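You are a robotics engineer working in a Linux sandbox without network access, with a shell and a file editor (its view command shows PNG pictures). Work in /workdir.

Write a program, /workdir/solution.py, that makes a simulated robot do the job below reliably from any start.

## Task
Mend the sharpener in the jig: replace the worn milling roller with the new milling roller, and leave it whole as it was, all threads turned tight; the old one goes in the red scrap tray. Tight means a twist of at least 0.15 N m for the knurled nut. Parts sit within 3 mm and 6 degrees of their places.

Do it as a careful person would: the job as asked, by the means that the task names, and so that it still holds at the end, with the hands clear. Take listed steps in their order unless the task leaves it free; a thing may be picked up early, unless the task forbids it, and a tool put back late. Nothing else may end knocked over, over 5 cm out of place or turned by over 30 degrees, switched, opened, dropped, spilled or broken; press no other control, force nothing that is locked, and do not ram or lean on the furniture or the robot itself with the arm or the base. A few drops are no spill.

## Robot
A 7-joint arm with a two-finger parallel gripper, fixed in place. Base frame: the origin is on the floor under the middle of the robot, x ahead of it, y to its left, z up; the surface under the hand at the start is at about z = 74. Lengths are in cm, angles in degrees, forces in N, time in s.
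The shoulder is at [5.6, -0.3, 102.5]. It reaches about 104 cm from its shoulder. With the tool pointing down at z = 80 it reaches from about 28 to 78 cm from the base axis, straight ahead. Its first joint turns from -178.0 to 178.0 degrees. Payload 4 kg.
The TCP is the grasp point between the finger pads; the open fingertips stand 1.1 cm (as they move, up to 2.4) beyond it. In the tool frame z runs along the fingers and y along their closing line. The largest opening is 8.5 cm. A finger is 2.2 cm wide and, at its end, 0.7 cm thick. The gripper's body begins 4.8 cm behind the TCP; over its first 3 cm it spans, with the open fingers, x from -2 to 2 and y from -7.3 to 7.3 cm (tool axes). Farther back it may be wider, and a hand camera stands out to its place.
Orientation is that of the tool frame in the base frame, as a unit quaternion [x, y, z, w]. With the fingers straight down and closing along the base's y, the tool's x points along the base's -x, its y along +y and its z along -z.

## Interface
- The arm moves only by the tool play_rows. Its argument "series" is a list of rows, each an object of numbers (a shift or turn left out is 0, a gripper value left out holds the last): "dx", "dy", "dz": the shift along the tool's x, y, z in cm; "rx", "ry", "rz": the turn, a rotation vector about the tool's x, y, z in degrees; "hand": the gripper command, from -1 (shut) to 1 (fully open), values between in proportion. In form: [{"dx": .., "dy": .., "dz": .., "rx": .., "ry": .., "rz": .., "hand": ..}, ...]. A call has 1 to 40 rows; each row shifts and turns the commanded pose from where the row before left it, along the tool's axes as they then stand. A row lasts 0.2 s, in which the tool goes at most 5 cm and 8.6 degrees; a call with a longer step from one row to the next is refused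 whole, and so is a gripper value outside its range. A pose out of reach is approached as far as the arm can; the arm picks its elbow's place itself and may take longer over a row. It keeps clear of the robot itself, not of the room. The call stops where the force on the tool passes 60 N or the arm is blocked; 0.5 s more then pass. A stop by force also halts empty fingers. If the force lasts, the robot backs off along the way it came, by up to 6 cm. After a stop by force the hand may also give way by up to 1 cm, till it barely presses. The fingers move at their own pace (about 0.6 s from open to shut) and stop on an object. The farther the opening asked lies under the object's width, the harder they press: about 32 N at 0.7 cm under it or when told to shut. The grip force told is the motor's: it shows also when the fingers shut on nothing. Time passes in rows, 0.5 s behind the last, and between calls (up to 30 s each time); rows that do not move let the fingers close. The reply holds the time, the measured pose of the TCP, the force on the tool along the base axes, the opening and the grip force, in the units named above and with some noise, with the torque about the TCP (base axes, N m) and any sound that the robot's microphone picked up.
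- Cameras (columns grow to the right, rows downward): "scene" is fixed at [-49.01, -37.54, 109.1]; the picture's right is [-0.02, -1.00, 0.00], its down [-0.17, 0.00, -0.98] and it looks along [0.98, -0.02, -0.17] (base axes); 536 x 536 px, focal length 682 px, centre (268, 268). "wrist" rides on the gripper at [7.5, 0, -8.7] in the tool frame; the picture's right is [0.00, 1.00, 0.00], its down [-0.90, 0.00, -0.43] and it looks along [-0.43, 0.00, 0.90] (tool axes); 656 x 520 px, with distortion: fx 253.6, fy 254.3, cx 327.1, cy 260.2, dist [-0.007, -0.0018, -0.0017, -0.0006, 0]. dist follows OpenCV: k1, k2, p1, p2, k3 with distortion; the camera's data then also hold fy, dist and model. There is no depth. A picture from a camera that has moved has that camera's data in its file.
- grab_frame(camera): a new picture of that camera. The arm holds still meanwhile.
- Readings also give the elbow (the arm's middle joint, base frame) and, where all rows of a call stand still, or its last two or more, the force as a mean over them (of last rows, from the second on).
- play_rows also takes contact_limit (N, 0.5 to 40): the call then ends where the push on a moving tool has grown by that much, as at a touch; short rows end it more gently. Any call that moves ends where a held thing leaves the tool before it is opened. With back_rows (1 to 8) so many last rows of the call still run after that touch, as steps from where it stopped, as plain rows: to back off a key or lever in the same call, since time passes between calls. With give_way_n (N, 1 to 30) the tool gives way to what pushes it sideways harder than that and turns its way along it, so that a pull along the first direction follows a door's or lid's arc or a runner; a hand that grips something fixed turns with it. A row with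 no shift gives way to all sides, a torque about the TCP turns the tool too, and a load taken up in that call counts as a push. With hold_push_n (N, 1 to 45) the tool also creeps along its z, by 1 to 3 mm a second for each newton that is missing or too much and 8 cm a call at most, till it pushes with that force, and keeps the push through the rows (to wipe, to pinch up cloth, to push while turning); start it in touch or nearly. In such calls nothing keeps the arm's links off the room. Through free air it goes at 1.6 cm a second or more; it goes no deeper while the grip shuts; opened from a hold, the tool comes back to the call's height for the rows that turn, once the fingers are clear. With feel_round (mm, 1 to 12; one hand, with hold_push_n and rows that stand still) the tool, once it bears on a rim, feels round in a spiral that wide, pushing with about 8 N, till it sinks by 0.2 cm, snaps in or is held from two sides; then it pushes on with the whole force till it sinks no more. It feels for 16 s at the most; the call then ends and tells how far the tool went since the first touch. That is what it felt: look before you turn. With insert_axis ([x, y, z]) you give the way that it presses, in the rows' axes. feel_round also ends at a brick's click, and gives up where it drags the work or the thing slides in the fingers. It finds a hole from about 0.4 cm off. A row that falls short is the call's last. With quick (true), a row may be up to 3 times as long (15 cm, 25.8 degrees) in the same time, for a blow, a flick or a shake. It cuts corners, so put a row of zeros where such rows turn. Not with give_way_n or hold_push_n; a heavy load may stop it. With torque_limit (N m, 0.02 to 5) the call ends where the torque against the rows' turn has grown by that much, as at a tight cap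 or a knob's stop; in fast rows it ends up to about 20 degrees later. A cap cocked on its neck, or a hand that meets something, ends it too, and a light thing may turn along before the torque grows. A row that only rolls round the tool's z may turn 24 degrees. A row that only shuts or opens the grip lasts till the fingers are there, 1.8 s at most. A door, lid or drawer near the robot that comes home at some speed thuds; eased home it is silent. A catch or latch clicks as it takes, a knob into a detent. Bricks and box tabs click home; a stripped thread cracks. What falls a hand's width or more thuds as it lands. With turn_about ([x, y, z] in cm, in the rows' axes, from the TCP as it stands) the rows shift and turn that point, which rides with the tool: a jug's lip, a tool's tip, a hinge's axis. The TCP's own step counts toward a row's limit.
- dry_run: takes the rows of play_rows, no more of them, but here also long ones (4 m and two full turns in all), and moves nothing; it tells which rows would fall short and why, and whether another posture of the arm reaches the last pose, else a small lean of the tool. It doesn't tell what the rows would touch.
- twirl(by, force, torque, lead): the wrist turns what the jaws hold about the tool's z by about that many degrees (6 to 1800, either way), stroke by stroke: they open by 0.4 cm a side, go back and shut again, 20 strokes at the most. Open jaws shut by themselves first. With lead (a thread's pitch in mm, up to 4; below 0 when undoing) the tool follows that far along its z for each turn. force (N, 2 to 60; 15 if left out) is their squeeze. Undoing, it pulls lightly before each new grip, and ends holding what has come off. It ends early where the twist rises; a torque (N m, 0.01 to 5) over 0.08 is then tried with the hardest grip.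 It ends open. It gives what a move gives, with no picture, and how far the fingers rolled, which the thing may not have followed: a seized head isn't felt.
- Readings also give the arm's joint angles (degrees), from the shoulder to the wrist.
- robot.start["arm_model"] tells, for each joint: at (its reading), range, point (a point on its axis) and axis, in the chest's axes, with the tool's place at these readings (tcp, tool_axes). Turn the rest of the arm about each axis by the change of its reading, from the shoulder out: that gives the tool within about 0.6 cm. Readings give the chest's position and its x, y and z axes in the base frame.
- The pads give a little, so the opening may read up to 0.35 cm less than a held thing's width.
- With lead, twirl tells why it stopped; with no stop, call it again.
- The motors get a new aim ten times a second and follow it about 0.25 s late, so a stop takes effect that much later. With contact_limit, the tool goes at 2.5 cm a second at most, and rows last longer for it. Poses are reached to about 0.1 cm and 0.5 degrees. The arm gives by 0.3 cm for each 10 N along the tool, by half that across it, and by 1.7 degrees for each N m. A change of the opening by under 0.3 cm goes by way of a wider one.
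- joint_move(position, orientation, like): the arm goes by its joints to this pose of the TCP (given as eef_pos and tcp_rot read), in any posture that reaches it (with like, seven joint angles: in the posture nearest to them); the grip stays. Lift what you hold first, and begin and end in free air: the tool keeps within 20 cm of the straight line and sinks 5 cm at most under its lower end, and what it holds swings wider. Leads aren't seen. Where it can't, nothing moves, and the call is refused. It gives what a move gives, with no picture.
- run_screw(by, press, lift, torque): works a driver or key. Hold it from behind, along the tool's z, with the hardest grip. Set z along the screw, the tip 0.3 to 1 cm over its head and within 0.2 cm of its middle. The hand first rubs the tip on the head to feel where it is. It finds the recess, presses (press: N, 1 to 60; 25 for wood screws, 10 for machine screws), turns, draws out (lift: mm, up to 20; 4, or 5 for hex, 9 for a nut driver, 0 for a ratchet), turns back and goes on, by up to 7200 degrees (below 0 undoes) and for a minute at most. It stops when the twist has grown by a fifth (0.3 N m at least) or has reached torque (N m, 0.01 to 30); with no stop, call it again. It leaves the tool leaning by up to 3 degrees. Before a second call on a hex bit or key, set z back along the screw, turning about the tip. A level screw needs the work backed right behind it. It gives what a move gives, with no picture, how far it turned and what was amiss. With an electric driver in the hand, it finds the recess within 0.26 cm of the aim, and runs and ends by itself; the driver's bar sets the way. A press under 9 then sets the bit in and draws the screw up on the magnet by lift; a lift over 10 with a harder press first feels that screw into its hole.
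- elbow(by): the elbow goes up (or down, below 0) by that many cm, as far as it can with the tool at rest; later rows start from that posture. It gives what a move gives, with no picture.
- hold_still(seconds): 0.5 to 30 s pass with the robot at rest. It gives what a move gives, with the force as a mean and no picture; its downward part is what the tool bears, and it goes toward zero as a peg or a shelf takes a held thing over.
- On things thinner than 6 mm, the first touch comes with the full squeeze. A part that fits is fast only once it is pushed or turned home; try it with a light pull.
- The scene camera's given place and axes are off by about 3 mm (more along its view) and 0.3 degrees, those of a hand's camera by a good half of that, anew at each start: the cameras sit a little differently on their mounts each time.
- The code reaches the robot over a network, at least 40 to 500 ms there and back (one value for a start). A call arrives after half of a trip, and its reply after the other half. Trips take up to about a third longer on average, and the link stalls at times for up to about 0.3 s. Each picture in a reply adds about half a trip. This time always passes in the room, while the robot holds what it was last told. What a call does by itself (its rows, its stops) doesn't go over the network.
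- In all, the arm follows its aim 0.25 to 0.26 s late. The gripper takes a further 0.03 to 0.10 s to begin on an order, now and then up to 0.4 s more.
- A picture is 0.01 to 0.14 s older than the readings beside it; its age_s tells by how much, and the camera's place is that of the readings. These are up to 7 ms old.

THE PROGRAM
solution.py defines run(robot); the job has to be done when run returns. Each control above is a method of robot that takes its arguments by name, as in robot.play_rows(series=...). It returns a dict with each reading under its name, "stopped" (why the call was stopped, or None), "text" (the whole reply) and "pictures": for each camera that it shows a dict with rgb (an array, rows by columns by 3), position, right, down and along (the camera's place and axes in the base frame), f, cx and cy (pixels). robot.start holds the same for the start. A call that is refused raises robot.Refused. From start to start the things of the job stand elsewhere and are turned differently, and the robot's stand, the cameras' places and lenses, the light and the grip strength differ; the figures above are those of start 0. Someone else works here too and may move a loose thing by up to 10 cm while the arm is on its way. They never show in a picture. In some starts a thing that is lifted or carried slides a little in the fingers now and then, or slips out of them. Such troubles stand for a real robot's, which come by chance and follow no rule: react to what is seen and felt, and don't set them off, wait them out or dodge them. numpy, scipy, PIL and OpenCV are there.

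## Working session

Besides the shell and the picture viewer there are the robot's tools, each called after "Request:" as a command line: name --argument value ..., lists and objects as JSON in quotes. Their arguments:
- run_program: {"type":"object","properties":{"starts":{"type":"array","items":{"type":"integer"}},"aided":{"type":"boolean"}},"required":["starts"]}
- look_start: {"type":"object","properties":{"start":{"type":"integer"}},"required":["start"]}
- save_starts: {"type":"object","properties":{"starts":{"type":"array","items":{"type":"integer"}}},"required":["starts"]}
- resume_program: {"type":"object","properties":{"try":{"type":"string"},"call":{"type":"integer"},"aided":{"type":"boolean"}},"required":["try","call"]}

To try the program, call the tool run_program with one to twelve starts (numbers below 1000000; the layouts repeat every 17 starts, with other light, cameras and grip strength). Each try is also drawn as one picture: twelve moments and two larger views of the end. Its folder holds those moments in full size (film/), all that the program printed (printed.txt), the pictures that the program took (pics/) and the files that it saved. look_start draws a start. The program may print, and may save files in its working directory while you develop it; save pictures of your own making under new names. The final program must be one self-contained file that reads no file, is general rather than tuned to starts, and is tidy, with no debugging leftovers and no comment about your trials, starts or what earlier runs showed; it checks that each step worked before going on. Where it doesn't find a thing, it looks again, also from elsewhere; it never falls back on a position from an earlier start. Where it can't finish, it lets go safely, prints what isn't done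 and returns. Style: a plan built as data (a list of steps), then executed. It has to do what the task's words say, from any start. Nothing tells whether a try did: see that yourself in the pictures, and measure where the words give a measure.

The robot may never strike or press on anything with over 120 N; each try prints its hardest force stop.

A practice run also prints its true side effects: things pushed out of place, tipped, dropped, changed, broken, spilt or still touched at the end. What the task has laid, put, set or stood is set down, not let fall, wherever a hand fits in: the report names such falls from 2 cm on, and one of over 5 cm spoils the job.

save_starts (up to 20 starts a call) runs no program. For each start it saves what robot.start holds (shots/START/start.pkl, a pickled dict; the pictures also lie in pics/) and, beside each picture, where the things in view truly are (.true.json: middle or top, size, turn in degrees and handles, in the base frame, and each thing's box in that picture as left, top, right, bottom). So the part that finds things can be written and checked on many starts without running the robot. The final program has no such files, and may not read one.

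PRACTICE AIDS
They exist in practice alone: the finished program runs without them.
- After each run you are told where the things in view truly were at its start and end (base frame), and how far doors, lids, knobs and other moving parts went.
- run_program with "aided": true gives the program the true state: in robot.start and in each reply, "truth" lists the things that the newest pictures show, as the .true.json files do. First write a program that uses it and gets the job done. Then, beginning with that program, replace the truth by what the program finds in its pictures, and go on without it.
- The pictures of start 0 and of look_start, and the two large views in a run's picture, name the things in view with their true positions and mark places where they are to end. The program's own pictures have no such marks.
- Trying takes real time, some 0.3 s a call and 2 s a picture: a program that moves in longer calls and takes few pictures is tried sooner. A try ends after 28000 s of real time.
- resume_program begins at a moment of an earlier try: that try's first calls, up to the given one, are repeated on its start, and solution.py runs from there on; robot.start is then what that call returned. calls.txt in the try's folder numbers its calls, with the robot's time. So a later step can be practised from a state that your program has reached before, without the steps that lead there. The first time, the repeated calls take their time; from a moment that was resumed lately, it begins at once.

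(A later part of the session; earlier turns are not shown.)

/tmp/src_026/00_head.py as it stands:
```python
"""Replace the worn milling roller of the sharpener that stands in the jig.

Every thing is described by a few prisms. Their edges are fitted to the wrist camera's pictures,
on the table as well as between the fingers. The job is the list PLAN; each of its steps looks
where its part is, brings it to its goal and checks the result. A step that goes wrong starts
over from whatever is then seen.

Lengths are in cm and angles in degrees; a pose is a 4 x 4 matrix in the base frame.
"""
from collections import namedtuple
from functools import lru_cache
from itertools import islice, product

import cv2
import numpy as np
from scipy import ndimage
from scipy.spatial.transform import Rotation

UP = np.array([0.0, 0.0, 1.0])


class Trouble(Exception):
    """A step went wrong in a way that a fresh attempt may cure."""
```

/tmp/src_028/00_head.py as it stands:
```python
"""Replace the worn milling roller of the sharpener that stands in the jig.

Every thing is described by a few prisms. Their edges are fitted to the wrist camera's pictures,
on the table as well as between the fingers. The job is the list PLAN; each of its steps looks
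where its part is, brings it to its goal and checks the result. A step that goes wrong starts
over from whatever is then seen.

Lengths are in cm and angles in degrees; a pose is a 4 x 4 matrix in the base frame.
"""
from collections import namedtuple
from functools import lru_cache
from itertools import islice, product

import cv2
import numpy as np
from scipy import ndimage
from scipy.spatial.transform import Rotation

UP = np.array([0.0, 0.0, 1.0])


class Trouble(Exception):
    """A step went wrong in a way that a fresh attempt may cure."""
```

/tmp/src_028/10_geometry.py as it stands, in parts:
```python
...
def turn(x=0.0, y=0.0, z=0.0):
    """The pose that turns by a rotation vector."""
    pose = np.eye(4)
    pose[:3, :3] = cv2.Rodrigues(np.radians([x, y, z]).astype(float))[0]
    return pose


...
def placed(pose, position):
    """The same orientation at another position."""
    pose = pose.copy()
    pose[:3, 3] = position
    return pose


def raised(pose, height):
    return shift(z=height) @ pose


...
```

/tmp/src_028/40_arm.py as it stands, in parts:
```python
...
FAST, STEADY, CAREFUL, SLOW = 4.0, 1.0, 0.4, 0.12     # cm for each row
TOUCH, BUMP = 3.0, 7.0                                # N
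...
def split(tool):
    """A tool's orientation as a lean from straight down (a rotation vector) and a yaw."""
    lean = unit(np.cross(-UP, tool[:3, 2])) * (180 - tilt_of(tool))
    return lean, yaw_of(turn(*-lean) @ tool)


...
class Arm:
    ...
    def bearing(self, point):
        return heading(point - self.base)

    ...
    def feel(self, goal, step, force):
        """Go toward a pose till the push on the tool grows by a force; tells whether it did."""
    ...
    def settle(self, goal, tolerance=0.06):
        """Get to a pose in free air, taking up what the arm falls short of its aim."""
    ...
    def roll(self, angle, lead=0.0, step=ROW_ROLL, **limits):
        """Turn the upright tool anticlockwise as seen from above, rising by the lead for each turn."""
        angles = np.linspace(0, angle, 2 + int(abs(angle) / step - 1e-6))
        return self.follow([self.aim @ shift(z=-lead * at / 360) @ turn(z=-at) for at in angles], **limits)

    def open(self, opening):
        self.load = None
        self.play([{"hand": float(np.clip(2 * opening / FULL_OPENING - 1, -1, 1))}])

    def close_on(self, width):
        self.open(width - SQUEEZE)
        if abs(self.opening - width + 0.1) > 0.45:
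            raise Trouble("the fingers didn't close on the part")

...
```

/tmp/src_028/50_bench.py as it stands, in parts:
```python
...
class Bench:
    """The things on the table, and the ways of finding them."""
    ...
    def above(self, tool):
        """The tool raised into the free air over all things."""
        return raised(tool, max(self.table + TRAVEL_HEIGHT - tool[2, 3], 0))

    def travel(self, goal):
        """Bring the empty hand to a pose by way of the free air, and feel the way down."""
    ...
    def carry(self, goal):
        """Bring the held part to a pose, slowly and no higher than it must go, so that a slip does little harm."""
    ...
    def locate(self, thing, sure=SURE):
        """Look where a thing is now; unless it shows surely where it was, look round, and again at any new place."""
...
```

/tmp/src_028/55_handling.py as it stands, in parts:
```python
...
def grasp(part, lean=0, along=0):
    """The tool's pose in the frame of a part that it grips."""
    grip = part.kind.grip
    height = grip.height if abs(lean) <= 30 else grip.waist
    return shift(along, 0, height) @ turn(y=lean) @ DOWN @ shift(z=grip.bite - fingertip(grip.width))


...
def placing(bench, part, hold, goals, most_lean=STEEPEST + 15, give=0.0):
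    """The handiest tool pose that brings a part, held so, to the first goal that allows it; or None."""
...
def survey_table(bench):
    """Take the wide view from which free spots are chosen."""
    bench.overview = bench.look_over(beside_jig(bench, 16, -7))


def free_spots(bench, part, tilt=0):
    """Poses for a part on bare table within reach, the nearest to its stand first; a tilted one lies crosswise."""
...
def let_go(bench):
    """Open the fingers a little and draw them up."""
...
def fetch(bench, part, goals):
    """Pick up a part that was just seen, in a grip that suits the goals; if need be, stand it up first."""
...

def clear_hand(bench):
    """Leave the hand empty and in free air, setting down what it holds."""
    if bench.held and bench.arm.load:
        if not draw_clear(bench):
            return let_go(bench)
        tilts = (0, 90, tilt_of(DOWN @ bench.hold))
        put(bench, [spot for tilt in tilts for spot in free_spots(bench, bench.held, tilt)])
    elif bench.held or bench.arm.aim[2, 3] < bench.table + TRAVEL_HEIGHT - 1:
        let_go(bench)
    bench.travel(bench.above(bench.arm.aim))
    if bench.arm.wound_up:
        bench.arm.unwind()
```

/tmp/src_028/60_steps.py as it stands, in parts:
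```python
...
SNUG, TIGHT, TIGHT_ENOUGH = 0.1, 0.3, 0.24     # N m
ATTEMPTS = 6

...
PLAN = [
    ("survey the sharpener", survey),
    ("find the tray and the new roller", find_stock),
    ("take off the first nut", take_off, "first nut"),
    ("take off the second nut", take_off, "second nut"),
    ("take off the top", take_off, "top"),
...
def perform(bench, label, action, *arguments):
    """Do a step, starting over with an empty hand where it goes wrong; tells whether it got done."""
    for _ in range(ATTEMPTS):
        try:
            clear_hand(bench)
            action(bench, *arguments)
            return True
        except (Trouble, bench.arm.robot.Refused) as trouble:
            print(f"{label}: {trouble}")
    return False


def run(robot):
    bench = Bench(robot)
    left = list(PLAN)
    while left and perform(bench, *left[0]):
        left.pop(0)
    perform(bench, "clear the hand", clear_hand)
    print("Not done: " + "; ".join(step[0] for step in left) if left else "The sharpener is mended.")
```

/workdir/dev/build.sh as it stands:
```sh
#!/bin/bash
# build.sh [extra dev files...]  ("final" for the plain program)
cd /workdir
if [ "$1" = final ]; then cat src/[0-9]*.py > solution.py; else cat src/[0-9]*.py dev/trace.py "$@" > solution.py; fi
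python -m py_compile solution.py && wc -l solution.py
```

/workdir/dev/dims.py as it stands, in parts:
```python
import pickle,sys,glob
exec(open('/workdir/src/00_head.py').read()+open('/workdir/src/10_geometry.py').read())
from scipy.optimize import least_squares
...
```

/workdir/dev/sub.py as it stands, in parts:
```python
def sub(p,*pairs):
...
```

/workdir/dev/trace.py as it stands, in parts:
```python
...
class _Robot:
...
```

View /workdir/runs/028_start38/film.png

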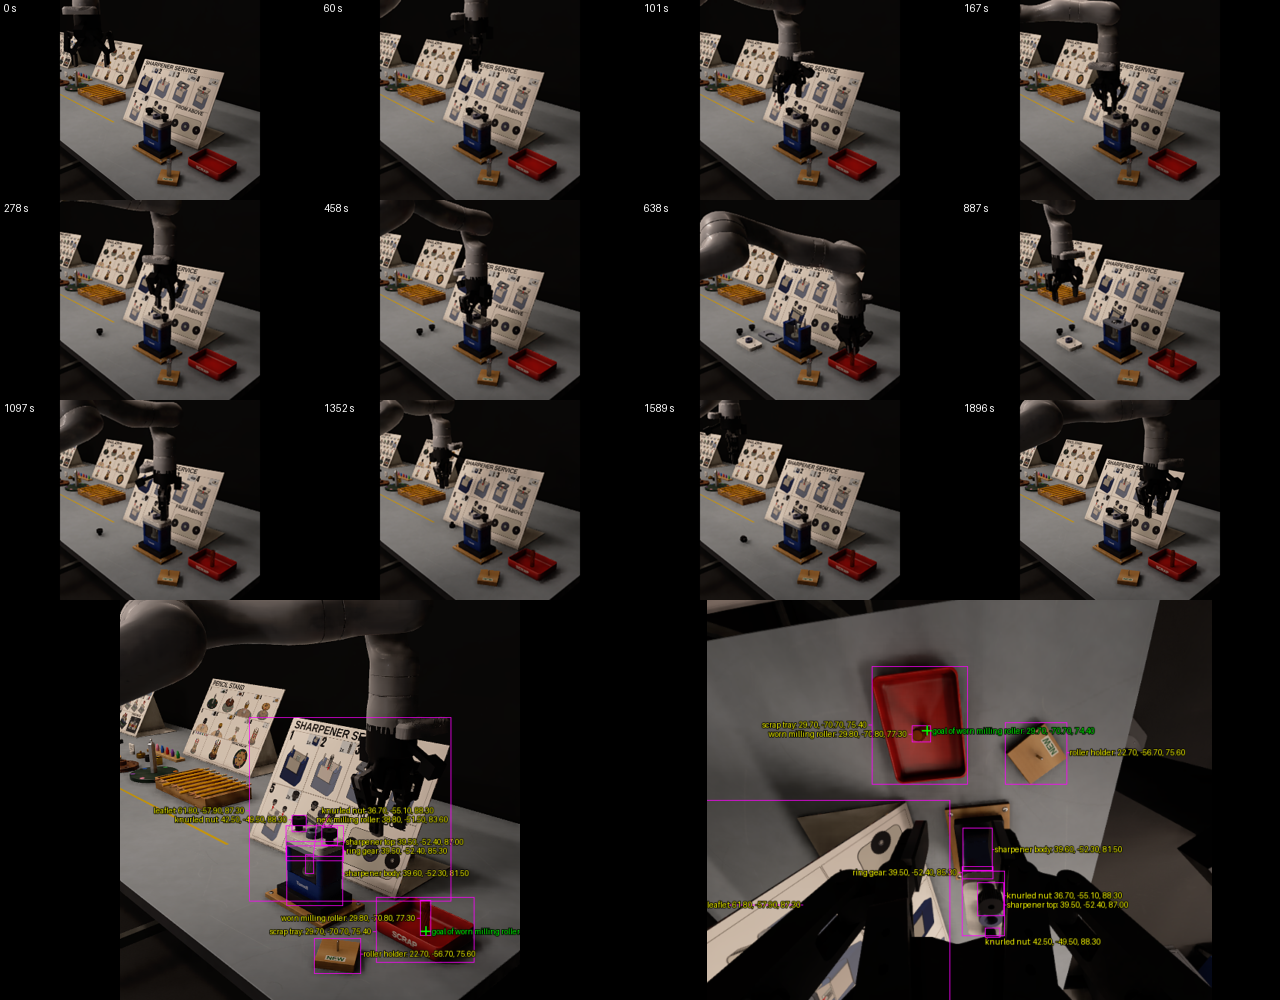

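```bash
cd /workdir; ls runs/028_start38; ls runs/028_start38/pics | wc -l; ls runs/028_start38/pics | tail -8; cat runs/028_start38/printed.txt; head -5 runs/028_start38/calls.txt; sed -n '545,813p' runs/028_start38/calls.txt | awk '{printf "%s:%s:%s ", $1,$2,substr($4,1,4)} END{print ""}'
```

```text
calls.txt
film
film.png
pics
printed.txt
solution.py
330
870_wrist.json
870_wrist.png
872_wrist.json
872_wrist.png
874_wrist.json
874_wrist.png
876_wrist.json
876_wrist.png
screw on the first nut: the part slipped out of the fingers
screw on the first nut: the part slipped out of the fingers
screw on the first nut: the fingers don't get round the first nut
screw on the first nut: the part slipped out of the fingers
screw on the first nut: the first nut is no longer where it was
The sharpener is mended.
1 0.2 s grab_frame
2 2.7 s play_rows
3 3.0 s grab_frame
4 24.1 s play_rows
5 24.4 s grab_frame
545:1299.5:play 546:1302.1:play 547:1303.5:play 548:1307.4:play 549:1308.6:play 550:1311.0:play 551:1313.2:play 552:1316.4:play 553:1316.7:grab 554:1320.4:play 555:1320.7:grab 556:1325.3:play 557:1325.6:grab 558:1327.6:play 559:1327.9:grab 560:1333.3:play 561:1333.6:grab 562:1339.0:play 563:1339.3:grab 564:1346.6:play 565:1346.9:grab 566:1351.5:play 567:1351.7:grab 568:1356.0:play 569:1356.3:grab 570:1360.9:play 571:1361.2:grab 572:1363.1:dry_ 573:1363.4:dry_ 574:1363.7:dry_ 575:1364.1:dry_ 576:1364.4:dry_ 577:1370.9:play 578:1372.1:play 579:1380.3:play 580:1381.3:play 581:1381.6:grab 582:1384.3:play 583:1385.5:play 584:1387.9:play 585:1389.5:play 586:1393.7:play 587:1394.0:grab 588:1396.7:play 589:1397.0:grab 590:1401.6:play 591:1401.9:grab 592:1404.5:play 593:1404.8:grab 594:1409.4:play 595:1409.7:grab 596:1414.0:dry_ 597:1414.3:dry_ 598:1414.8:dry_ 599:1415.1:dry_ 600:1415.5:dry_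 601:1418.2:play 602:1419.4:play 603:1427.7:play 604:1429.4:play 605:1429.7:grab 606:1432.5:play 607:1434.2:play 608:1435.6:play 609:1437.0:play 610:1439.4:play 611:1440.8:play 612:1445.3:play 613:1446.5:play 614:1448.9:play 615:1451.1:play 616:1453.9:play 617:1454.2:grab 618:1457.5:play 619:1457.8:grab 620:1462.4:play 621:1462.7:grab 622:1465.5:play 623:1465.8:grab 624:1470.4:play 625:1470.7:grab 626:1474.5:play 627:1474.8:grab 628:1479.4:play 629:1479.7:grab 630:1484.3:dry_ 631:1484.6:dry_ 632:1484.9:dry_ 633:1485.3:dry_ 634:1485.6:dry_ 635:1491.8:play 636:1493.0:play 637:1501.2:play 638:1502.2:play 639:1502.5:grab 640:1505.3:play 641:1506.5:play 642:1507.9:play 643:1510.5:play 644:1511.9:play 645:1517.5:play 646:1517.8:grab 647:1519.8:play 648:1521.2:play 649:1523.8:play 650:1525.4:play 651:1526.6:play 652:1529.0:play 653:1531.4:play 654:1534.6:play 655:1534.9:grab 656:1538.1:play 657:1538.4:grab 658:1543.0:play 659:1543.3:grab 660:1544.1:dry_ 661:1546.3:play 662:1547.5:play 663:1555.5:play 664:1557.3:play 665:1557.6:grab 666:1559.1:play 667:1561.5:play 668:1563.7:play 669:1567.2:play 670:1567.5:grab 671:1571.1:play 672:1571.4:grab 673:1575.9:play 674:1576.2:grab 675:1579.1:play 676:1579.3:grab 677:1583.9:play 678:1584.2:grab 679:1589.0:play 680:1589.2:grab 681:1597.8:play 682:1598.1:grab 683:1602.7:play 684:1603.0:grab 685:1606.5:play 686:1606.8:grab 687:1611.4:play 688:1611.7:grab 689:1614.7:dry_ 690:1617.4:play 691:1618.6:play 692:1626.6:play 693:1627.6:play 694:1627.9:grab 695:1630.8:play 696:1631.8:play 697:1633.0:play 698:1634.4:play 699:1636.8:play 700:1638.2:play 701:1642.5:play 702:1642.8:grab 703:1644.4:play 704:1645.8:play 705:1648.5:play 706:1650.1:play 707:1651.7:play 708:1654.1:play 709:1655.7:play 710:1659.7:play 711:1660.0:grab 712:1662.8:play 713:1663.1:grab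 714:1667.6:play 715:1667.9:grab 716:1668.5:dry_ 717:1674.5:play 718:1675.5:play 719:1683.2:play 720:1684.2:play 721:1684.5:grab 722:1687.3:play 723:1688.3:play 724:1689.3:play 725:1690.5:play 726:1691.5:play 727:1692.7:play 728:1694.1:play 729:1696.5:play 730:1697.9:play 731:1711.8:play 732:1712.1:grab 733:1713.9:play 734:1714.9:play 735:1716.3:play 736:1719.9:play 737:1721.5:play 738:1722.7:play 739:1725.1:play 740:1727.9:play 741:1728.2:grab 742:1732.8:play 743:1733.1:grab 744:1739.5:play 745:1740.5:play 746:1743.1:play 747:1744.3:play 748:1745.3:play 749:1746.5:play 750:1751.6:play 751:1752.8:play 752:1757.9:play 753:1758.9:play 754:1760.1:play 755:1765.2:play 756:1766.4:play 757:1771.6:play 758:1772.6:play 759:1773.8:play 760:1779.2:play 761:1780.4:play 762:1786.3:play 763:1787.5:play 764:1792.6:play 765:1793.8:play 766:1799.0:play 767:1800.0:play 768:1801.2:play 769:1806.5:play 770:1807.7:play 771:1812.8:play 772:1814.0:play 773:1819.1:play 774:1820.3:play 775:1825.5:play 776:1826.5:play 777:1827.7:play 778:1832.8:play 779:1834.0:play 780:1839.2:play 781:1840.2:play 782:1841.4:play 783:1844.7:play 784:1845.9:play 785:1849.2:play 786:1850.2:play 787:1852.1:play 788:1853.3:play 789:1854.7:play 790:1855.9:play 791:1857.1:play 792:1858.3:play 793:1859.5:play 794:1860.7:play 795:1861.9:play 796:1863.1:play 797:1864.3:play 798:1866.7:play 799:1867.7:play 800:1869.3:play 801:1869.6:grab 802:1874.2:play 803:1874.5:grab 804:1877.2:play 805:1877.5:grab 806:1881.0:play 807:1881.3:grab 808:1886.7:play 809:1887.0:grab 810:1891.0:play 811:1891.2:grab 812:1895.8:play 813:1896.1:grab 
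```

```bash
cd /workdir; python - <<'E'
import glob,cv2,numpy as np,json
fs=sorted(glob.glob('runs/028_start38/pics/*_wrist.png'))
grabs=[int(l.split()[0]) for l in open('runs/028_start38/calls.txt') if 'grab_frame' in l]
print(len(fs),len(grabs), fs[:3], grabs[:3])
m=dict(zip(grabs[::-1],fs[::-1]))
sel=[561,569,571,581,593,595,605,627,629,639,657,659,665,686,688,694]
ims=[]
for n in sel:
    im=cv2.imread(m[n])[110:400,180:480]; im=np.clip(im.astype(float)*1.6,0,255).astype(np.uint8)
    cv2.putText(im,str(n),(4,18),0,0.6,(0,255,255),2); ims.append(im)
cv2.imwrite('/tmp/m38.png',np.vstack([np.hstack(ims[i:i+4]) for i in range(0,16,4)]))
E
```

```text
163 163 ['runs/028_start38/pics/000_wrist.png', 'runs/028_start38/pics/003_wrist.png', 'runs/028_start38/pics/006_wrist.png'] [1, 3, 5]
```

View /tmp/m38.png

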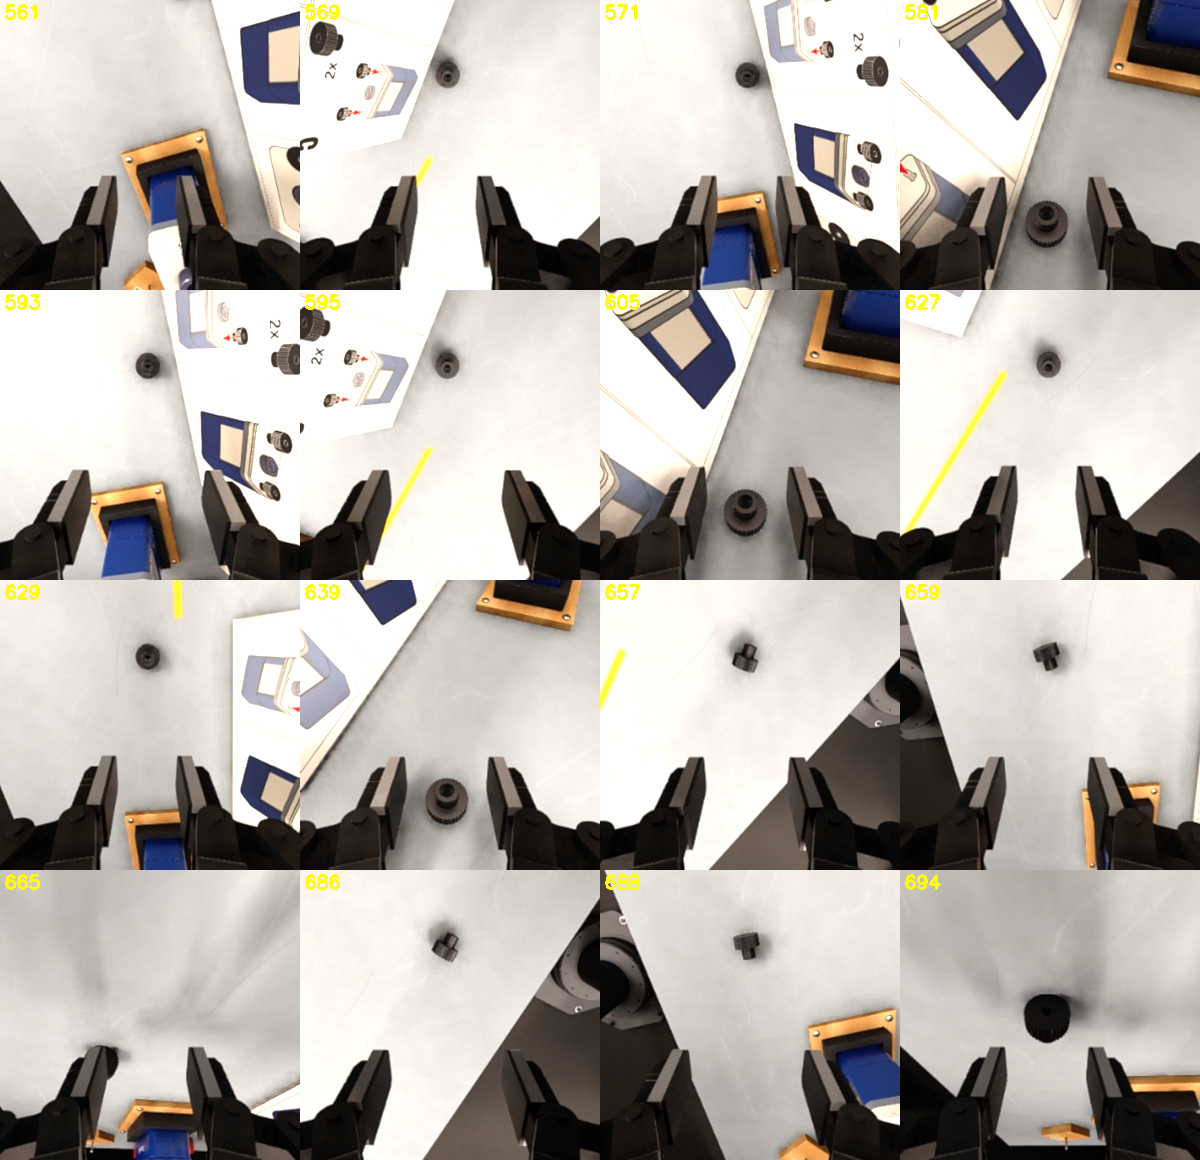

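```bash
cd /workdir; ls shots/0 shots/0/pics; python - <<'E'
import json,glob
for f in glob.glob('shots/0/**/*.true.json',recursive=True):
    print(f)
    d=json.load(open(f))
    for t in (d if isinstance(d,list) else d.get('things',d)):
        if 'tray' in str(t) or 'worn' in str(t): print(t)
E
```

```text
shots/0:
pics
start.pkl

shots/0/pics:
000_scene.json
000_scene.png
000_scene.true.json
000_wrist.json
000_wrist.png
000_wrist.true.json
shots/0/pics/000_wrist.true.json
{'name': 'worn milling roller', 'centre': [38.8, -37.4, 83.6], 'size': [1.4, 1.4, 5.8], 'yaw': -135.0, 'tilt': 0, 'foot_top_z': [80.7, 86.5]}
{'name': 'red scrap tray', 'top': [29.7, -56.6, 74.4], 'size': [12.4, 9.4], 'yaw': -135.0}
shots/0/pics/000_scene.true.json
{'name': 'worn milling roller', 'centre': [38.8, -37.4, 83.6], 'size': [1.4, 1.4, 5.8], 'yaw': -135.0, 'tilt': 0, 'foot_top_z': [80.7, 86.5], 'box': [244, 341, 255, 369]}
{'name': 'red scrap tray', 'top': [29.7, -56.6, 74.4], 'size': [12.4, 9.4], 'yaw': -135.0}
```

View /workdir/start0/pics/000_scene.png

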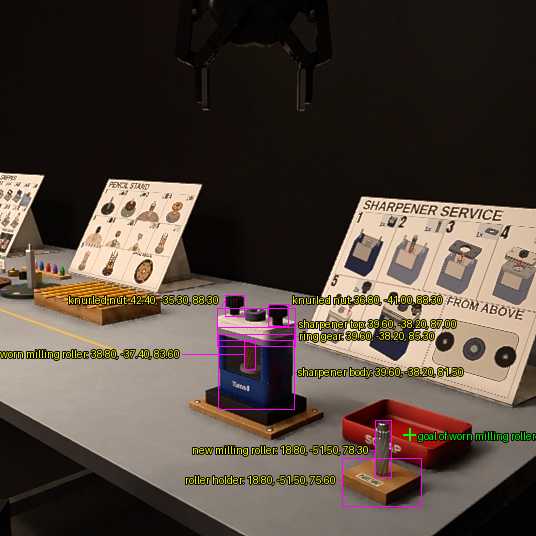

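```bash
cd /workdir; python - <<'E'
exec(open('/workdir/dev/sub.py').read())
sub('00_head.py',("from functools import","from contextlib import suppress\nfrom functools import"))
sub('55_handling.py',("def clear_hand(bench):",'''def set_down_below(bench):
    """Lower what the hand holds till something bears it, and let go."""
    if bench.arm.load:
        bench.arm.feel(raised(bench.arm.aim, bench.table - bench.arm.aim[2, 3]), SLOW, TOUCH)
    let_go(bench)


def clear_hand(bench):'''))
sub('60_steps.py',("ATTEMPTS = 6","ATTEMPTS = 10"),
("except (Trouble, bench.arm.robot.Refused) as trouble:","except (Trouble, ValueError, bench.arm.robot.Refused) as trouble:"),
('''    perform(bench, "clear the hand", clear_hand)
''','''    if not perform(bench, "clear the hand", clear_hand):
        with suppress(Trouble, robot.Refused):
            set_down_below(bench)
'''))
E
cat > /tmp/r3.py <<'E'

def _grab(bench):
    part = bench.things['new roller']
    survey_table(bench); bench.locate(part)
    fetch(bench, part, free_spots(bench, part))
    bench.carry(raised(placing(bench, part, bench.hold, free_spots(bench, part)), 3))
    raise Trouble('forced')
def put(bench, goals, entry=0.0): raise Trouble('forced put failure')
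PLAN[2:] = [('test', _grab), ('never', print)]
E
dev/build.sh /tmp/r3.py
```

```text
1711 solution.py
```

Request:
run_program --starts '[0]' --aided true

```text
start 0: the program ran to its end; ended at 228 s after 120 calls; force stops 0; side effects: none; picture: runs/029_start0/film.png
truly, at the start (base frame, cm): new milling roller middle [18.8, -51.5, 78.3], turned -140.0 degrees; ring gear middle [39.6, -38.2, 85.3], turned -135.0 degrees; sharpener top middle [39.6, -38.2, 87.0], turned -135.0 degrees; knurled nut middle [42.4, -35.3, 88.3], turned -135.0 degrees; knurled nut middle [36.8, -41.0, 88.3], turned -135.0 degrees; worn milling roller middle [38.8, -37.4, 83.6], turned -135.0 degrees; red scrap tray top [29.7, -56.6, 74.4], turned -135.0 degrees; sharpener body middle [39.6, -38.2, 81.5], turned -135.0 degrees; roller holder middle [18.8, -51.5, 75.6], turned -140.0 degrees
truly, at the end (base frame, cm): new milling roller middle [39.5, -24.0, 76.9], turned -97.0 degrees; ring gear middle [39.6, -38.2, 85.3], turned -135.0 degrees; sharpener top middle [39.6, -38.2, 87.0], turned -135.0 degrees; knurled nut middle [42.4, -35.3, 88.3], turned -135.0 degrees; knurled nut middle [36.8, -41.0, 88.3], turned -135.0 degrees; worn milling roller middle [38.8, -37.4, 83.6], turned -135.0 degrees; red scrap tray top [29.7, -56.6, 74.4], turned -135.0 degrees; sharpener body middle [39.6, -38.2, 81.5], turned -135.0 degrees; scrap tray middle [29.7, -56.6, 75.4], turned -135.0 degrees; roller holder middle [18.8, -51.6, 75.6], turned -140.0 degrees
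test: forced
test: forced put failure
test: forced put failure
test: forced put failure
test: forced put failure
test: forced put failure
test: forced put failure
test: forced put failure
test: forced put failure
test: forced put failure
clear the hand: forced put failure
clear the hand: forced put failure
clear the hand: forced put failure
clear the hand: forced put failure
clear the hand: forced put failure
clear the hand: forced put failure
clear the hand: forced put failure
clear the hand: forced put failure
clear the hand: forced put failure
clear the hand: forced put failure
Not done: test; never
```

```bash
cd /workdir; ls shots | tr '\n' ' '; cat > /tmp/r4.py <<'E'

def run(robot):
    r = _Robot(robot); r.start = _pickle.load(open('/workdir/shots/4/start.pkl', 'rb'))
    b = Bench(r); a = b.arm
    a.reading = r.hold_still(seconds=0.5); a.aim = a.pose
    nut = b.things['first nut']
    for c in ([42.5, -49.5, 88.3], [36.7, -55.1, 88.3]):
        home = np.array(c) - [0, 0, 1.2]
        tool = placed(turn(z=a.bearing(home)), home) @ grasp(nut)
        b.travel(b.above(tool)); a.open(4.0); a.settle(raised(tool, 3), 0.15)
        print('touch', a.feel(tool, CAREFUL, BUMP)); a.settle(tool, 0.1); a.close_on(2.55)
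        t = []
        for _ in range(16):
            a.roll(1.0, step=1.0); t.append(a.reading['torque'][2])
        print(c, 'undoing twist', np.array(t))
        let_go(b)
E
dev/build.sh /tmp/r4.py
```

```text
0 1 10 11 12 13 14 15 16 2 3 4 5 6 7 8 9 1718 solution.py
```

Request:
resume_program --try "028_start38" --call 813

```text
start 38: the program ran to its end; ended at 1957 s after 49 calls; force stops 0; side effects: none; picture: runs/030_start38/film.png
truly, at the start (base frame, cm): new milling roller middle [22.7, -56.8, 78.3], turned -100.0 degrees; ring gear middle [39.6, -52.3, 85.3], turned -135.0 degrees; sharpener top middle [39.6, -52.3, 87.0], turned -135.0 degrees; knurled nut middle [42.4, -49.5, 88.3], turned -135.0 degrees; knurled nut middle [36.8, -55.1, 88.3], turned -135.0 degrees; worn milling roller middle [38.8, -51.5, 83.6], turned -135.0 degrees; red scrap tray top [29.7, -70.7, 74.4], turned -135.0 degrees; sharpener body middle [39.6, -52.3, 81.5], turned -135.0 degrees; roller holder middle [22.7, -56.8, 75.6], turned -100.0 degrees
truly, at the end (base frame, cm): new milling roller middle [38.8, -51.5, 83.6], turned -75.0 degrees; ring gear middle [39.5, -52.3, 85.3], turned -134.0 degrees; sharpener top middle [39.5, -52.3, 87.0], turned -134.0 degrees; knurled nut middle [42.4, -49.5, 88.3], turned -80.0 degrees; knurled nut middle [36.8, -55.2, 88.3], turned -13.0 degrees; worn milling roller middle [29.8, -70.8, 77.3], turned -120.0 degrees; red scrap tray top [29.7, -70.7, 74.4], turned -135.0 degrees; sharpener body middle [39.6, -52.3, 81.5], turned -134.0 degrees; roller holder middle [22.7, -56.7, 75.6], turned -100.0 degrees; scrap tray middle [29.7, -70.7, 75.4], turned -135.0 degrees; leaflet middle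 [61.8, -57.9, 87.3], turned -132.0 degrees
touch False
[42.5, -49.5, 88.3] undoing twist [-0.06 -0.26 -0.29 -0.3  -0.33 -0.25 -0.27 -0.29 -0.26 -0.19 -0.12 -0.19 -0.19 -0.23 -0.14 -0.12]
touch False
[36.7, -55.1, 88.3] undoing twist [-0.23 -0.34 -0.3  -0.26 -0.2  -0.25 -0.24 -0.2  -0.28 -0.17 -0.2  -0.24 -0.22 -0.17 -0.23 -0.21]
```

```bash
cd /workdir; dev/build.sh final; awk 'length>120' solution.py; grep -n "open(\|print(\|truth\|pickle\|#" solution.py | grep -v "arm.open(\|self.open(\|# ---" | cut -c1-150; rm -rf /tmp/src_031; cp -r src /tmp/src_031; cp solution.py /tmp/solution_031.py
```

```text
1623 solution.py
28:# Poses and shapes
115:# An upright prism over a rectangle with half sides a, b and corner radius r, centred at x, y.
116:# A "solid" shows edges and fills room, a "shell" only shows edges, a "bulk" only fills room, and
117:# a "hole" shows its rims and takes room away.
224:# The things of the job, and the hand
248:ROLLER_RIMS = np.array([0, 4.27, 5.05, 5.8])     # its foot, both ends of its pinion, and its cap
258:# Where the fingers take a part: its width there, the height of the grip on a standing and on a
259:# lying part, how far the tips reach past it, and the shifts along the part that are worth trying.
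262:# period: the turn after which it looks the same (0 if round); rests: the tilts at which it comes
263:# to rest; proof: the support that its edges must find.
266:# The ranges of a thing's colour.
349:# Seeing
355:REACHES = (6, 4, 2.5, 1.5)     # pixels within which edges are sought, round by round
357:# Placed shapes that move as one, the frame that they move in, and how far they may be off in it.
610:# The arm
616:FAST, STEADY, CAREFUL, SLOW = 4.0, 1.0, 0.4, 0.12     # cm for each row
617:TOUCH, BUMP = 3.0, 7.0                                # N
618:YIELD = 0.05                                          # cm for each N
793:    def open(self, opening):
808:# The bench: where things are
815:DEEPEST_VANTAGE, DEEPEST_PART = 8.0, 13.0     # behind the jig's middle
1048:# Handling parts
1350:# The steps
1355:SNUG, TIGHT, TIGHT_ENOUGH = 0.1, 0.3, 0.24     # N m
1611:            print(f"{label}: {trouble}")
1623:    print("Not done: " + "; ".join(step[0] for step in left) if left else "The sharpener is mended.")
```

Request:
run_program --starts '[41,42,43,44,45,46,47,48,49,50,51,52]'

```text
start 41: the program ran to its end; ended at 1371 s after 640 calls; force stops 0; side effects: none; picture: runs/031_start41/film.png
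truly, at the start (base frame, cm): new milling roller middle [31.2, -59.5, 78.3], turned -104.0 degrees; ring gear middle [50.2, -48.8, 85.3], turned -135.0 degrees; sharpener top middle [50.2, -48.8, 87.0], turned -135.0 degrees; knurled nut middle [53.0, -46.0, 88.3], turned -135.0 degrees; knurled nut middle [47.4, -51.6, 88.3], turned -135.0 degrees; worn milling roller middle [49.4, -48.0, 83.6], turned -135.0 degrees; red scrap tray top [40.3, -67.2, 74.4], turned -135.0 degrees; sharpener body middle [50.2, -48.8, 81.5], turned -135.0 degrees; roller holder middle [31.2, -59.5, 75.6], turned -104.0 degrees
truly, at the end (base frame, cm): new milling roller middle [49.5, -47.9, 83.6], turned -88.0 degrees; ring gear middle [50.3, -48.8, 85.3], turned -136.0 degrees; sharpener top middle [50.2, -48.7, 87.0], turned -136.0 degrees; knurled nut middle [53.1, -46.0, 88.3], turned -49.0 degrees; knurled nut middle [47.4, -51.6, 88.3], turned -39.0 degrees; worn milling roller middle [40.2, -67.1, 77.3], turned -151.0 degrees; red scrap tray top [40.3, -67.2, 74.4], turned -135.0 degrees; scrap tray middle [40.3, -67.2, 75.4], turned -135.0 degrees; roller holder middle [31.2, -59.5, 75.6], turned -104.0 degrees; sharpener body middle [50.2, -48.8, 81.5], turned -136.0 degrees; leaflet middle [66.7, -74.2, 87.3], turned -142.0 degrees
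The sharpener is mended.

start 42: the program ran to its end; ended at 1700 s after 740 calls; force stops 0; side effects: none; picture: runs/031_start42/film.png
truly, at the start (base frame, cm): new milling roller middle [17.6, -52.5, 78.3], turned -133.0 degrees; ring gear middle [36.1, -55.9, 85.3], turned -135.0 degrees; sharpener top middle [36.1, -55.9, 87.0], turned -135.0 degrees; knurled nut middle [38.9, -53.0, 88.3], turned -135.0 degrees; knurled nut middle [33.2, -58.7, 88.3], turned -135.0 degrees; worn milling roller middle [35.3, -55.1, 83.6], turned -135.0 degrees
truly, at the end (base frame, cm): new milling roller middle [35.4, -55.1, 83.6], turned -120.0 degrees; ring gear middle [36.1, -55.9, 85.3], turned -136.0 degrees; sharpener top middle [36.1, -55.9, 87.0], turned -136.0 degrees; knurled nut middle [38.9, -53.1, 88.3], turned -43.0 degrees; knurled nut middle [33.2, -58.6, 88.3], turned -36.0 degrees; worn milling roller middle [26.2, -74.2, 77.3], turned -156.0 degrees; red scrap tray top [26.2, -74.3, 74.4], turned -135.0 degrees; sharpener body middle [36.1, -55.8, 81.5], turned -136.0 degrees; scrap tray middle [26.2, -74.3, 75.4], turned -135.0 degrees; roller holder middle [17.6, -52.5, 75.6], turned -133.0 degrees; leaflet middle [54.4, -80.3, 87.3], turned -119.0 degrees
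put the worn roller in the tray: the worn roller can't be set down as it is held
put the worn roller in the tray: the worn roller can't be set down as it is held
screw on the second nut: the second nut is tight before it is home
The sharpener is mended.

start 43: the program ran to its end; ended at 1322 s after 621 calls; force stops 0; side effects: none; picture: runs/031_start43/film.png
truly, at the start (base frame, cm): new milling roller middle [22.4, -53.0, 78.3], turned -112.0 degrees; ring gear middle [39.6, -52.3, 85.3], turned -135.0 degrees; sharpener top middle [39.6, -52.3, 87.0], turned -135.0 degrees; knurled nut middle [42.4, -49.5, 88.3], turned -135.0 degrees; knurled nut middle [36.8, -55.1, 88.3], turned -135.0 degrees; worn milling roller middle [38.8, -51.5, 83.6], turned -135.0 degrees; red scrap tray top [29.7, -70.7, 74.4], turned -135.0 degrees; roller holder middle [22.4, -53.0, 75.6], turned -112.0 degrees; sharpener body middle [39.6, -52.3, 81.5], turned -135.0 degrees
truly, at the end (base frame, cm): new milling roller middle [38.9, -51.5, 83.6], turned -93.0 degrees; ring gear middle [39.7, -52.2, 85.3], turned -136.0 degrees; sharpener top middle [39.6, -52.3, 87.0], turned -136.0 degrees; knurled nut middle [42.5, -49.5, 88.3], turned -33.0 degrees; knurled nut middle [36.8, -55.1, 88.3], turned -34.0 degrees; worn milling roller middle [29.9, -70.6, 77.3], turned -120.0 degrees; red scrap tray top [29.7, -70.7, 74.4], turned -135.0 degrees; scrap tray middle [29.7, -70.7, 75.4], turned -135.0 degrees; sharpener body middle [39.6, -52.3, 81.5], turned -136.0 degrees; roller holder middle [22.4, -52.9, 75.6], turned -112.0 degrees; leaflet middle [58.3, -74.9, 87.3], turned -144.0 degrees
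The sharpener is mended.

start 44: the program ran to its end; ended at 1462 s after 612 calls; force stops 0; side effects: none; picture: runs/031_start44/film.png
truly, at the start (base frame, cm): new milling roller middle [29.0, -43.1, 78.3], turned -112.0 degrees; ring gear middle [43.1, -48.8, 85.3], turned -135.0 degrees; sharpener top middle [43.1, -48.8, 87.0], turned -135.0 degrees; knurled nut middle [46.0, -46.0, 88.3], turned -135.0 degrees; knurled nut middle [40.3, -51.6, 88.3], turned -135.0 degrees; worn milling roller middle [42.4, -48.0, 83.6], turned -135.0 degrees; red scrap tray top [33.2, -67.2, 74.4], turned -135.0 degrees; roller holder middle [29.0, -43.1, 75.6], turned -112.0 degrees
truly, at the end (base frame, cm): new milling roller middle [42.4, -48.0, 83.6], turned -106.0 degrees; ring gear middle [43.2, -48.8, 85.3], turned -136.0 degrees; sharpener top middle [43.1, -48.8, 87.0], turned -136.0 degrees; knurled nut middle [46.0, -46.0, 88.3], turned -40.0 degrees; knurled nut middle [40.3, -51.6, 88.3], turned -37.0 degrees; worn milling roller middle [33.1, -67.1, 77.3], turned -150.0 degrees; red scrap tray top [33.2, -67.2, 74.4], turned -135.0 degrees; scrap tray middle [33.2, -67.2, 75.4], turned -135.0 degrees; sharpener body middle [43.2, -48.8, 81.5], turned -136.0 degrees; roller holder middle [29.0, -43.1, 75.6], turned -112.0 degrees; leaflet middle [59.4, -75.3, 87.3], turned -133.0 degrees
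The sharpener is mended.

start 45: the program ran to its end; ended at 1344 s after 611 calls; force stops 0; side effects: none; picture: runs/031_start45/film.png
truly, at the start (base frame, cm): new milling roller middle [25.3, -47.2, 78.3], turned -106.0 degrees; ring gear middle [39.6, -45.2, 85.3], turned -135.0 degrees; sharpener top middle [39.6, -45.2, 87.0], turned -135.0 degrees; knurled nut middle [42.4, -42.4, 88.3], turned -135.0 degrees; knurled nut middle [36.8, -48.1, 88.3], turned -135.0 degrees; worn milling roller middle [38.8, -44.5, 83.6], turned -135.0 degrees; red scrap tray top [29.7, -63.6, 74.4], turned -135.0 degrees; sharpener body middle [39.6, -45.2, 81.5], turned -135.0 degrees; roller holder middle [25.3, -47.2, 75.6], turned -106.0 degrees; scrap tray middle [29.7, -63.6, 75.4], turned -135.0 degrees
truly, at the end (base frame, cm): new milling roller middle [38.9, -44.4, 83.6], turned -96.0 degrees; ring gear middle [39.6, -45.3, 85.3], turned -136.0 degrees; sharpener top middle [39.6, -45.2, 87.0], turned -136.0 degrees; knurled nut middle [42.5, -42.4, 88.3], turned -31.0 degrees; knurled nut middle [36.8, -48.0, 88.3], turned -32.0 degrees; worn milling roller middle [29.6, -63.6, 77.3], turned -149.0 degrees; red scrap tray top [29.7, -63.6, 74.4], turned -135.0 degrees; scrap tray middle [29.7, -63.6, 75.4], turned -135.0 degrees; sharpener body middle [39.6, -45.2, 81.5], turned -136.0 degrees; roller holder middle [25.3, -47.3, 75.6], turned -106.0 degrees; leaflet middle [65.4, -57.2, 87.3], turned -143.0 degrees
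The sharpener is mended.

start 46: the program ran to its end; ended at 1532 s after 630 calls; force stops 0; side effects: none; picture: runs/031_start46/film.png
truly, at the start (base frame, cm): new milling roller middle [20.5, -57.4, 78.3], turned -138.0 degrees; ring gear middle [36.1, -55.9, 85.3], turned -135.0 degrees; sharpener top middle [36.1, -55.9, 87.0], turned -135.0 degrees; knurled nut middle [38.9, -53.0, 88.3], turned -135.0 degrees; knurled nut middle [33.2, -58.7, 88.3], turned -135.0 degrees; worn milling roller middle [35.3, -55.1, 83.6], turned -135.0 degrees; red scrap tray top [26.2, -74.2, 74.4], turned -135.0 degrees
truly, at the end (base frame, cm): new milling roller middle [35.4, -55.0, 83.6], turned -107.0 degrees; ring gear middle [36.1, -55.8, 85.3], turned -136.0 degrees; sharpener top middle [36.1, -55.8, 87.0], turned -136.0 degrees; knurled nut middle [39.0, -53.0, 88.3], turned -33.0 degrees; knurled nut middle [33.2, -58.6, 88.3], turned -41.0 degrees; worn milling roller middle [26.2, -74.4, 77.3], turned -150.0 degrees; red scrap tray top [26.2, -74.2, 74.4], turned -135.0 degrees; sharpener body middle [36.1, -55.8, 81.5], turned -136.0 degrees; scrap tray middle [26.2, -74.2, 75.4], turned -135.0 degrees; roller holder middle [20.5, -57.4, 75.6], turned -138.0 degrees; leaflet middle [58.1, -77.4, 87.3], turned -124.0 degrees
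The sharpener is mended.

start 47: the program ran to its end; ended at 1437 s after 620 calls; force stops 0; side effects: none; picture: runs/031_start47/film.png
truly, at the start (base frame, cm): new milling roller middle [31.8, -53.4, 78.3], turned -125.0 degrees; ring gear middle [46.7, -52.3, 85.3], turned -135.0 degrees; sharpener top middle [46.7, -52.3, 87.0], turned -135.0 degrees; knurled nut middle [49.5, -49.5, 88.3], turned -135.0 degrees; knurled nut middle [43.9, -55.1, 88.3], turned -135.0 degrees; worn milling roller middle [45.9, -51.5, 83.6], turned -135.0 degrees; red scrap tray top [36.8, -70.7, 74.4], turned -135.0 degrees
truly, at the end (base frame, cm): new milling roller middle [45.9, -51.6, 83.6], turned -123.0 degrees; ring gear middle [46.7, -52.3, 85.3], turned -136.0 degrees; sharpener top middle [46.7, -52.3, 87.0], turned -136.0 degrees; knurled nut middle [49.6, -49.5, 88.3], turned -38.0 degrees; knurled nut middle [43.8, -55.1, 88.3], turned -36.0 degrees; worn milling roller middle [36.7, -70.7, 77.3], turned -166.0 degrees; red scrap tray top [36.8, -70.7, 74.4], turned -135.0 degrees; sharpener body middle [46.7, -52.3, 81.5], turned -136.0 degrees; roller holder middle [31.8, -53.4, 75.6], turned -125.0 degrees; scrap tray middle [36.8, -70.7, 75.4], turned -135.0 degrees; leaflet middle [66.8, -74.9, 87.3], turned -134.0 degrees
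The sharpener is mended.

start 48: the program ran to its end; ended at 1404 s after 636 calls; force stops 0; side effects: none; picture: runs/031_start48/film.png
truly, at the start (base frame, cm): new milling roller middle [34.8, -36.4, 78.3], turned -160.0 degrees; ring gear middle [50.2, -41.7, 85.3], turned -135.0 degrees; sharpener top middle [50.2, -41.7, 87.0], turned -135.0 degrees; knurled nut middle [53.0, -38.9, 88.3], turned -135.0 degrees; knurled nut middle [47.4, -44.5, 88.3], turned -135.0 degrees; worn milling roller middle [49.4, -40.9, 83.6], turned -135.0 degrees; red scrap tray top [40.3, -60.1, 74.4], turned -135.0 degrees; roller holder middle [34.8, -36.4, 75.6], turned -160.0 degrees; sharpener body middle [50.2, -41.7, 81.5], turned -135.0 degrees; scrap tray middle [40.3, -60.1, 75.4], turned -135.0 degrees
truly, at the end (base frame, cm): new milling roller middle [49.5, -41.0, 83.6], turned -163.0 degrees; ring gear middle [50.2, -41.7, 85.3], turned -135.0 degrees; sharpener top middle [50.2, -41.7, 87.0], turned -135.0 degrees; knurled nut middle [53.1, -38.9, 88.3], turned -54.0 degrees; knurled nut middle [47.3, -44.5, 88.3], turned -42.0 degrees; worn milling roller middle [40.2, -60.0, 77.3], turned -165.0 degrees; red scrap tray top [40.3, -60.1, 74.4], turned -135.0 degrees; scrap tray middle [40.3, -60.1, 75.4], turned -135.0 degrees; sharpener body middle [50.2, -41.7, 81.5], turned -136.0 degrees; roller holder middle [34.8, -36.4, 75.6], turned -160.0 degrees; leaflet middle [79.3, -58.3, 87.3], turned -143.0 degrees
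put on the top: the part slipped out of the fingers
The sharpener is mended.

start 49: the program ran to its end; ended at 1272 s after 596 calls; force stops 0; side effects: none; picture: runs/031_start49/film.png
truly, at the start (base frame, cm): new milling roller middle [19.5, -54.9, 78.3], turned -146.0 degrees; ring gear middle [36.1, -55.9, 85.3], turned -135.0 degrees; sharpener top middle [36.1, -55.9, 87.0], turned -135.0 degrees; knurled nut middle [38.9, -53.0, 88.3], turned -135.0 degrees; knurled nut middle [33.2, -58.7, 88.3], turned -135.0 degrees; worn milling roller middle [35.3, -55.1, 83.6], turned -135.0 degrees; red scrap tray top [26.2, -74.2, 74.4], turned -135.0 degrees
truly, at the end (base frame, cm): new milling roller middle [35.3, -55.0, 83.6], turned -119.0 degrees; ring gear middle [36.1, -55.8, 85.3], turned -136.0 degrees; sharpener top middle [36.1, -55.8, 87.0], turned -136.0 degrees; knurled nut middle [38.9, -53.1, 88.3], turned -47.0 degrees; knurled nut middle [33.2, -58.6, 88.3], turned -36.0 degrees; worn milling roller middle [26.2, -74.4, 77.3], turned -135.0 degrees; red scrap tray top [26.2, -74.2, 74.4], turned -135.0 degrees; sharpener body middle [36.1, -55.8, 81.5], turned -136.0 degrees; scrap tray middle [26.2, -74.2, 75.4], turned -135.0 degrees; roller holder middle [19.5, -54.9, 75.6], turned -146.0 degrees; leaflet middle [57.4, -80.9, 87.3], turned -116.0 degrees
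The sharpener is mended.

start 50: the program ran to its end; ended at 1362 s after 631 calls; force stops 0; side effects: none; picture: runs/031_start50/film.png
truly, at the start (base frame, cm): new milling roller middle [23.5, -54.7, 78.3], turned -129.0 degrees; ring gear middle [43.1, -55.9, 85.3], turned -135.0 degrees; sharpener top middle [43.1, -55.9, 87.0], turned -135.0 degrees; knurled nut middle [46.0, -53.0, 88.3], turned -135.0 degrees; knurled nut middle [40.3, -58.7, 88.3], turned -135.0 degrees; worn milling roller middle [42.4, -55.1, 83.6], turned -135.0 degrees; red scrap tray top [33.2, -74.2, 74.4], turned -135.0 degrees
truly, at the end (base frame, cm): new milling roller middle [42.4, -55.0, 83.6], turned -123.0 degrees; ring gear middle [43.1, -55.8, 85.3], turned -136.0 degrees; sharpener top middle [43.2, -55.8, 87.0], turned -136.0 degrees; knurled nut middle [46.0, -53.0, 88.3], turned -27.0 degrees; knurled nut middle [40.3, -58.6, 88.3], turned -43.0 degrees; worn milling roller middle [33.4, -74.3, 77.3], turned -120.0 degrees; red scrap tray top [33.2, -74.2, 74.4], turned -135.0 degrees; sharpener body middle [43.2, -55.8, 81.5], turned -136.0 degrees; scrap tray middle [33.2, -74.2, 75.4], turned -135.0 degrees; roller holder middle [23.5, -54.7, 75.6], turned -129.0 degrees; leaflet middle [51.7, -79.0, 87.3], turned -135.0 degrees
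put on the ring gear: the part slipped out of the fingers
The sharpener is mended.

start 51: the program ran to its end; ended at 1357 s after 645 calls; force stops 0; side effects: none; picture: runs/031_start51/film.png
truly, at the start (base frame, cm): new milling roller middle [18.8, -51.5, 78.3], turned -140.0 degrees; ring gear middle [39.6, -38.2, 85.3], turned -135.0 degrees; sharpener top middle [39.6, -38.2, 87.0], turned -135.0 degrees; knurled nut middle [42.4, -35.3, 88.3], turned -135.0 degrees; knurled nut middle [36.8, -41.0, 88.3], turned -135.0 degrees; worn milling roller middle [38.8, -37.4, 83.6], turned -135.0 degrees; red scrap tray top [29.7, -56.6, 74.4], turned -135.0 degrees; sharpener body middle [39.6, -38.2, 81.5], turned -135.0 degrees; roller holder middle [18.8, -51.5, 75.6], turned -140.0 degrees
truly, at the end (base frame, cm): new milling roller middle [38.9, -37.4, 83.6], turned -118.0 degrees; ring gear middle [39.6, -38.2, 85.3], turned -135.0 degrees; sharpener top middle [39.6, -38.2, 87.0], turned -135.0 degrees; knurled nut middle [42.5, -35.4, 88.3], turned -81.0 degrees; knurled nut middle [36.8, -40.9, 88.3], turned -28.0 degrees; worn milling roller middle [29.7, -56.6, 77.3], turned -150.0 degrees; red scrap tray top [29.7, -56.6, 74.4], turned -135.0 degrees; scrap tray middle [29.7, -56.6, 75.4], turned -135.0 degrees; sharpener body middle [39.6, -38.2, 81.5], turned -136.0 degrees; roller holder middle [18.7, -51.4, 75.6], turned -139.0 degrees; leaflet middle [63.2, -68.1, 87.3], turned -141.0 degrees
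screw on the first nut: the part slipped out of the fingers
The sharpener is mended.

start 52: the program ran to its end; ended at 1368 s after 592 calls; force stops 0; side effects: none; picture: runs/031_start52/film.png
truly, at the start (base frame, cm): new milling roller middle [23.9, -54.3, 78.3], turned -102.0 degrees; ring gear middle [43.1, -41.7, 85.3], turned -135.0 degrees; sharpener top middle [43.1, -41.7, 87.0], turned -135.0 degrees; knurled nut middle [46.0, -38.9, 88.3], turned -135.0 degrees; knurled nut middle [40.3, -44.5, 88.3], turned -135.0 degrees; worn milling roller middle [42.4, -40.9, 83.6], turned -135.0 degrees; red scrap tray top [33.2, -60.1, 74.4], turned -135.0 degrees; sharpener body middle [43.1, -41.7, 81.5], turned -135.0 degrees
truly, at the end (base frame, cm): new milling roller middle [42.4, -40.9, 83.6], turned -76.0 degrees; ring gear middle [43.1, -41.7, 85.3], turned -136.0 degrees; sharpener top middle [43.1, -41.7, 87.0], turned -136.0 degrees; knurled nut middle [46.0, -38.9, 88.3], turned -55.0 degrees; knurled nut middle [40.3, -44.5, 88.3], turned -21.0 degrees; worn milling roller middle [33.3, -60.0, 77.3], turned -151.0 degrees; red scrap tray top [33.2, -60.1, 74.4], turned -135.0 degrees; scrap tray middle [33.2, -60.1, 75.4], turned -135.0 degrees; roller holder middle [23.8, -54.4, 75.6], turned -102.0 degrees; sharpener body middle [43.2, -41.7, 81.5], turned -136.0 degrees; leaflet middle [72.6, -56.3, 87.3], turned -147.0 degrees
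The sharpener is mended.
```

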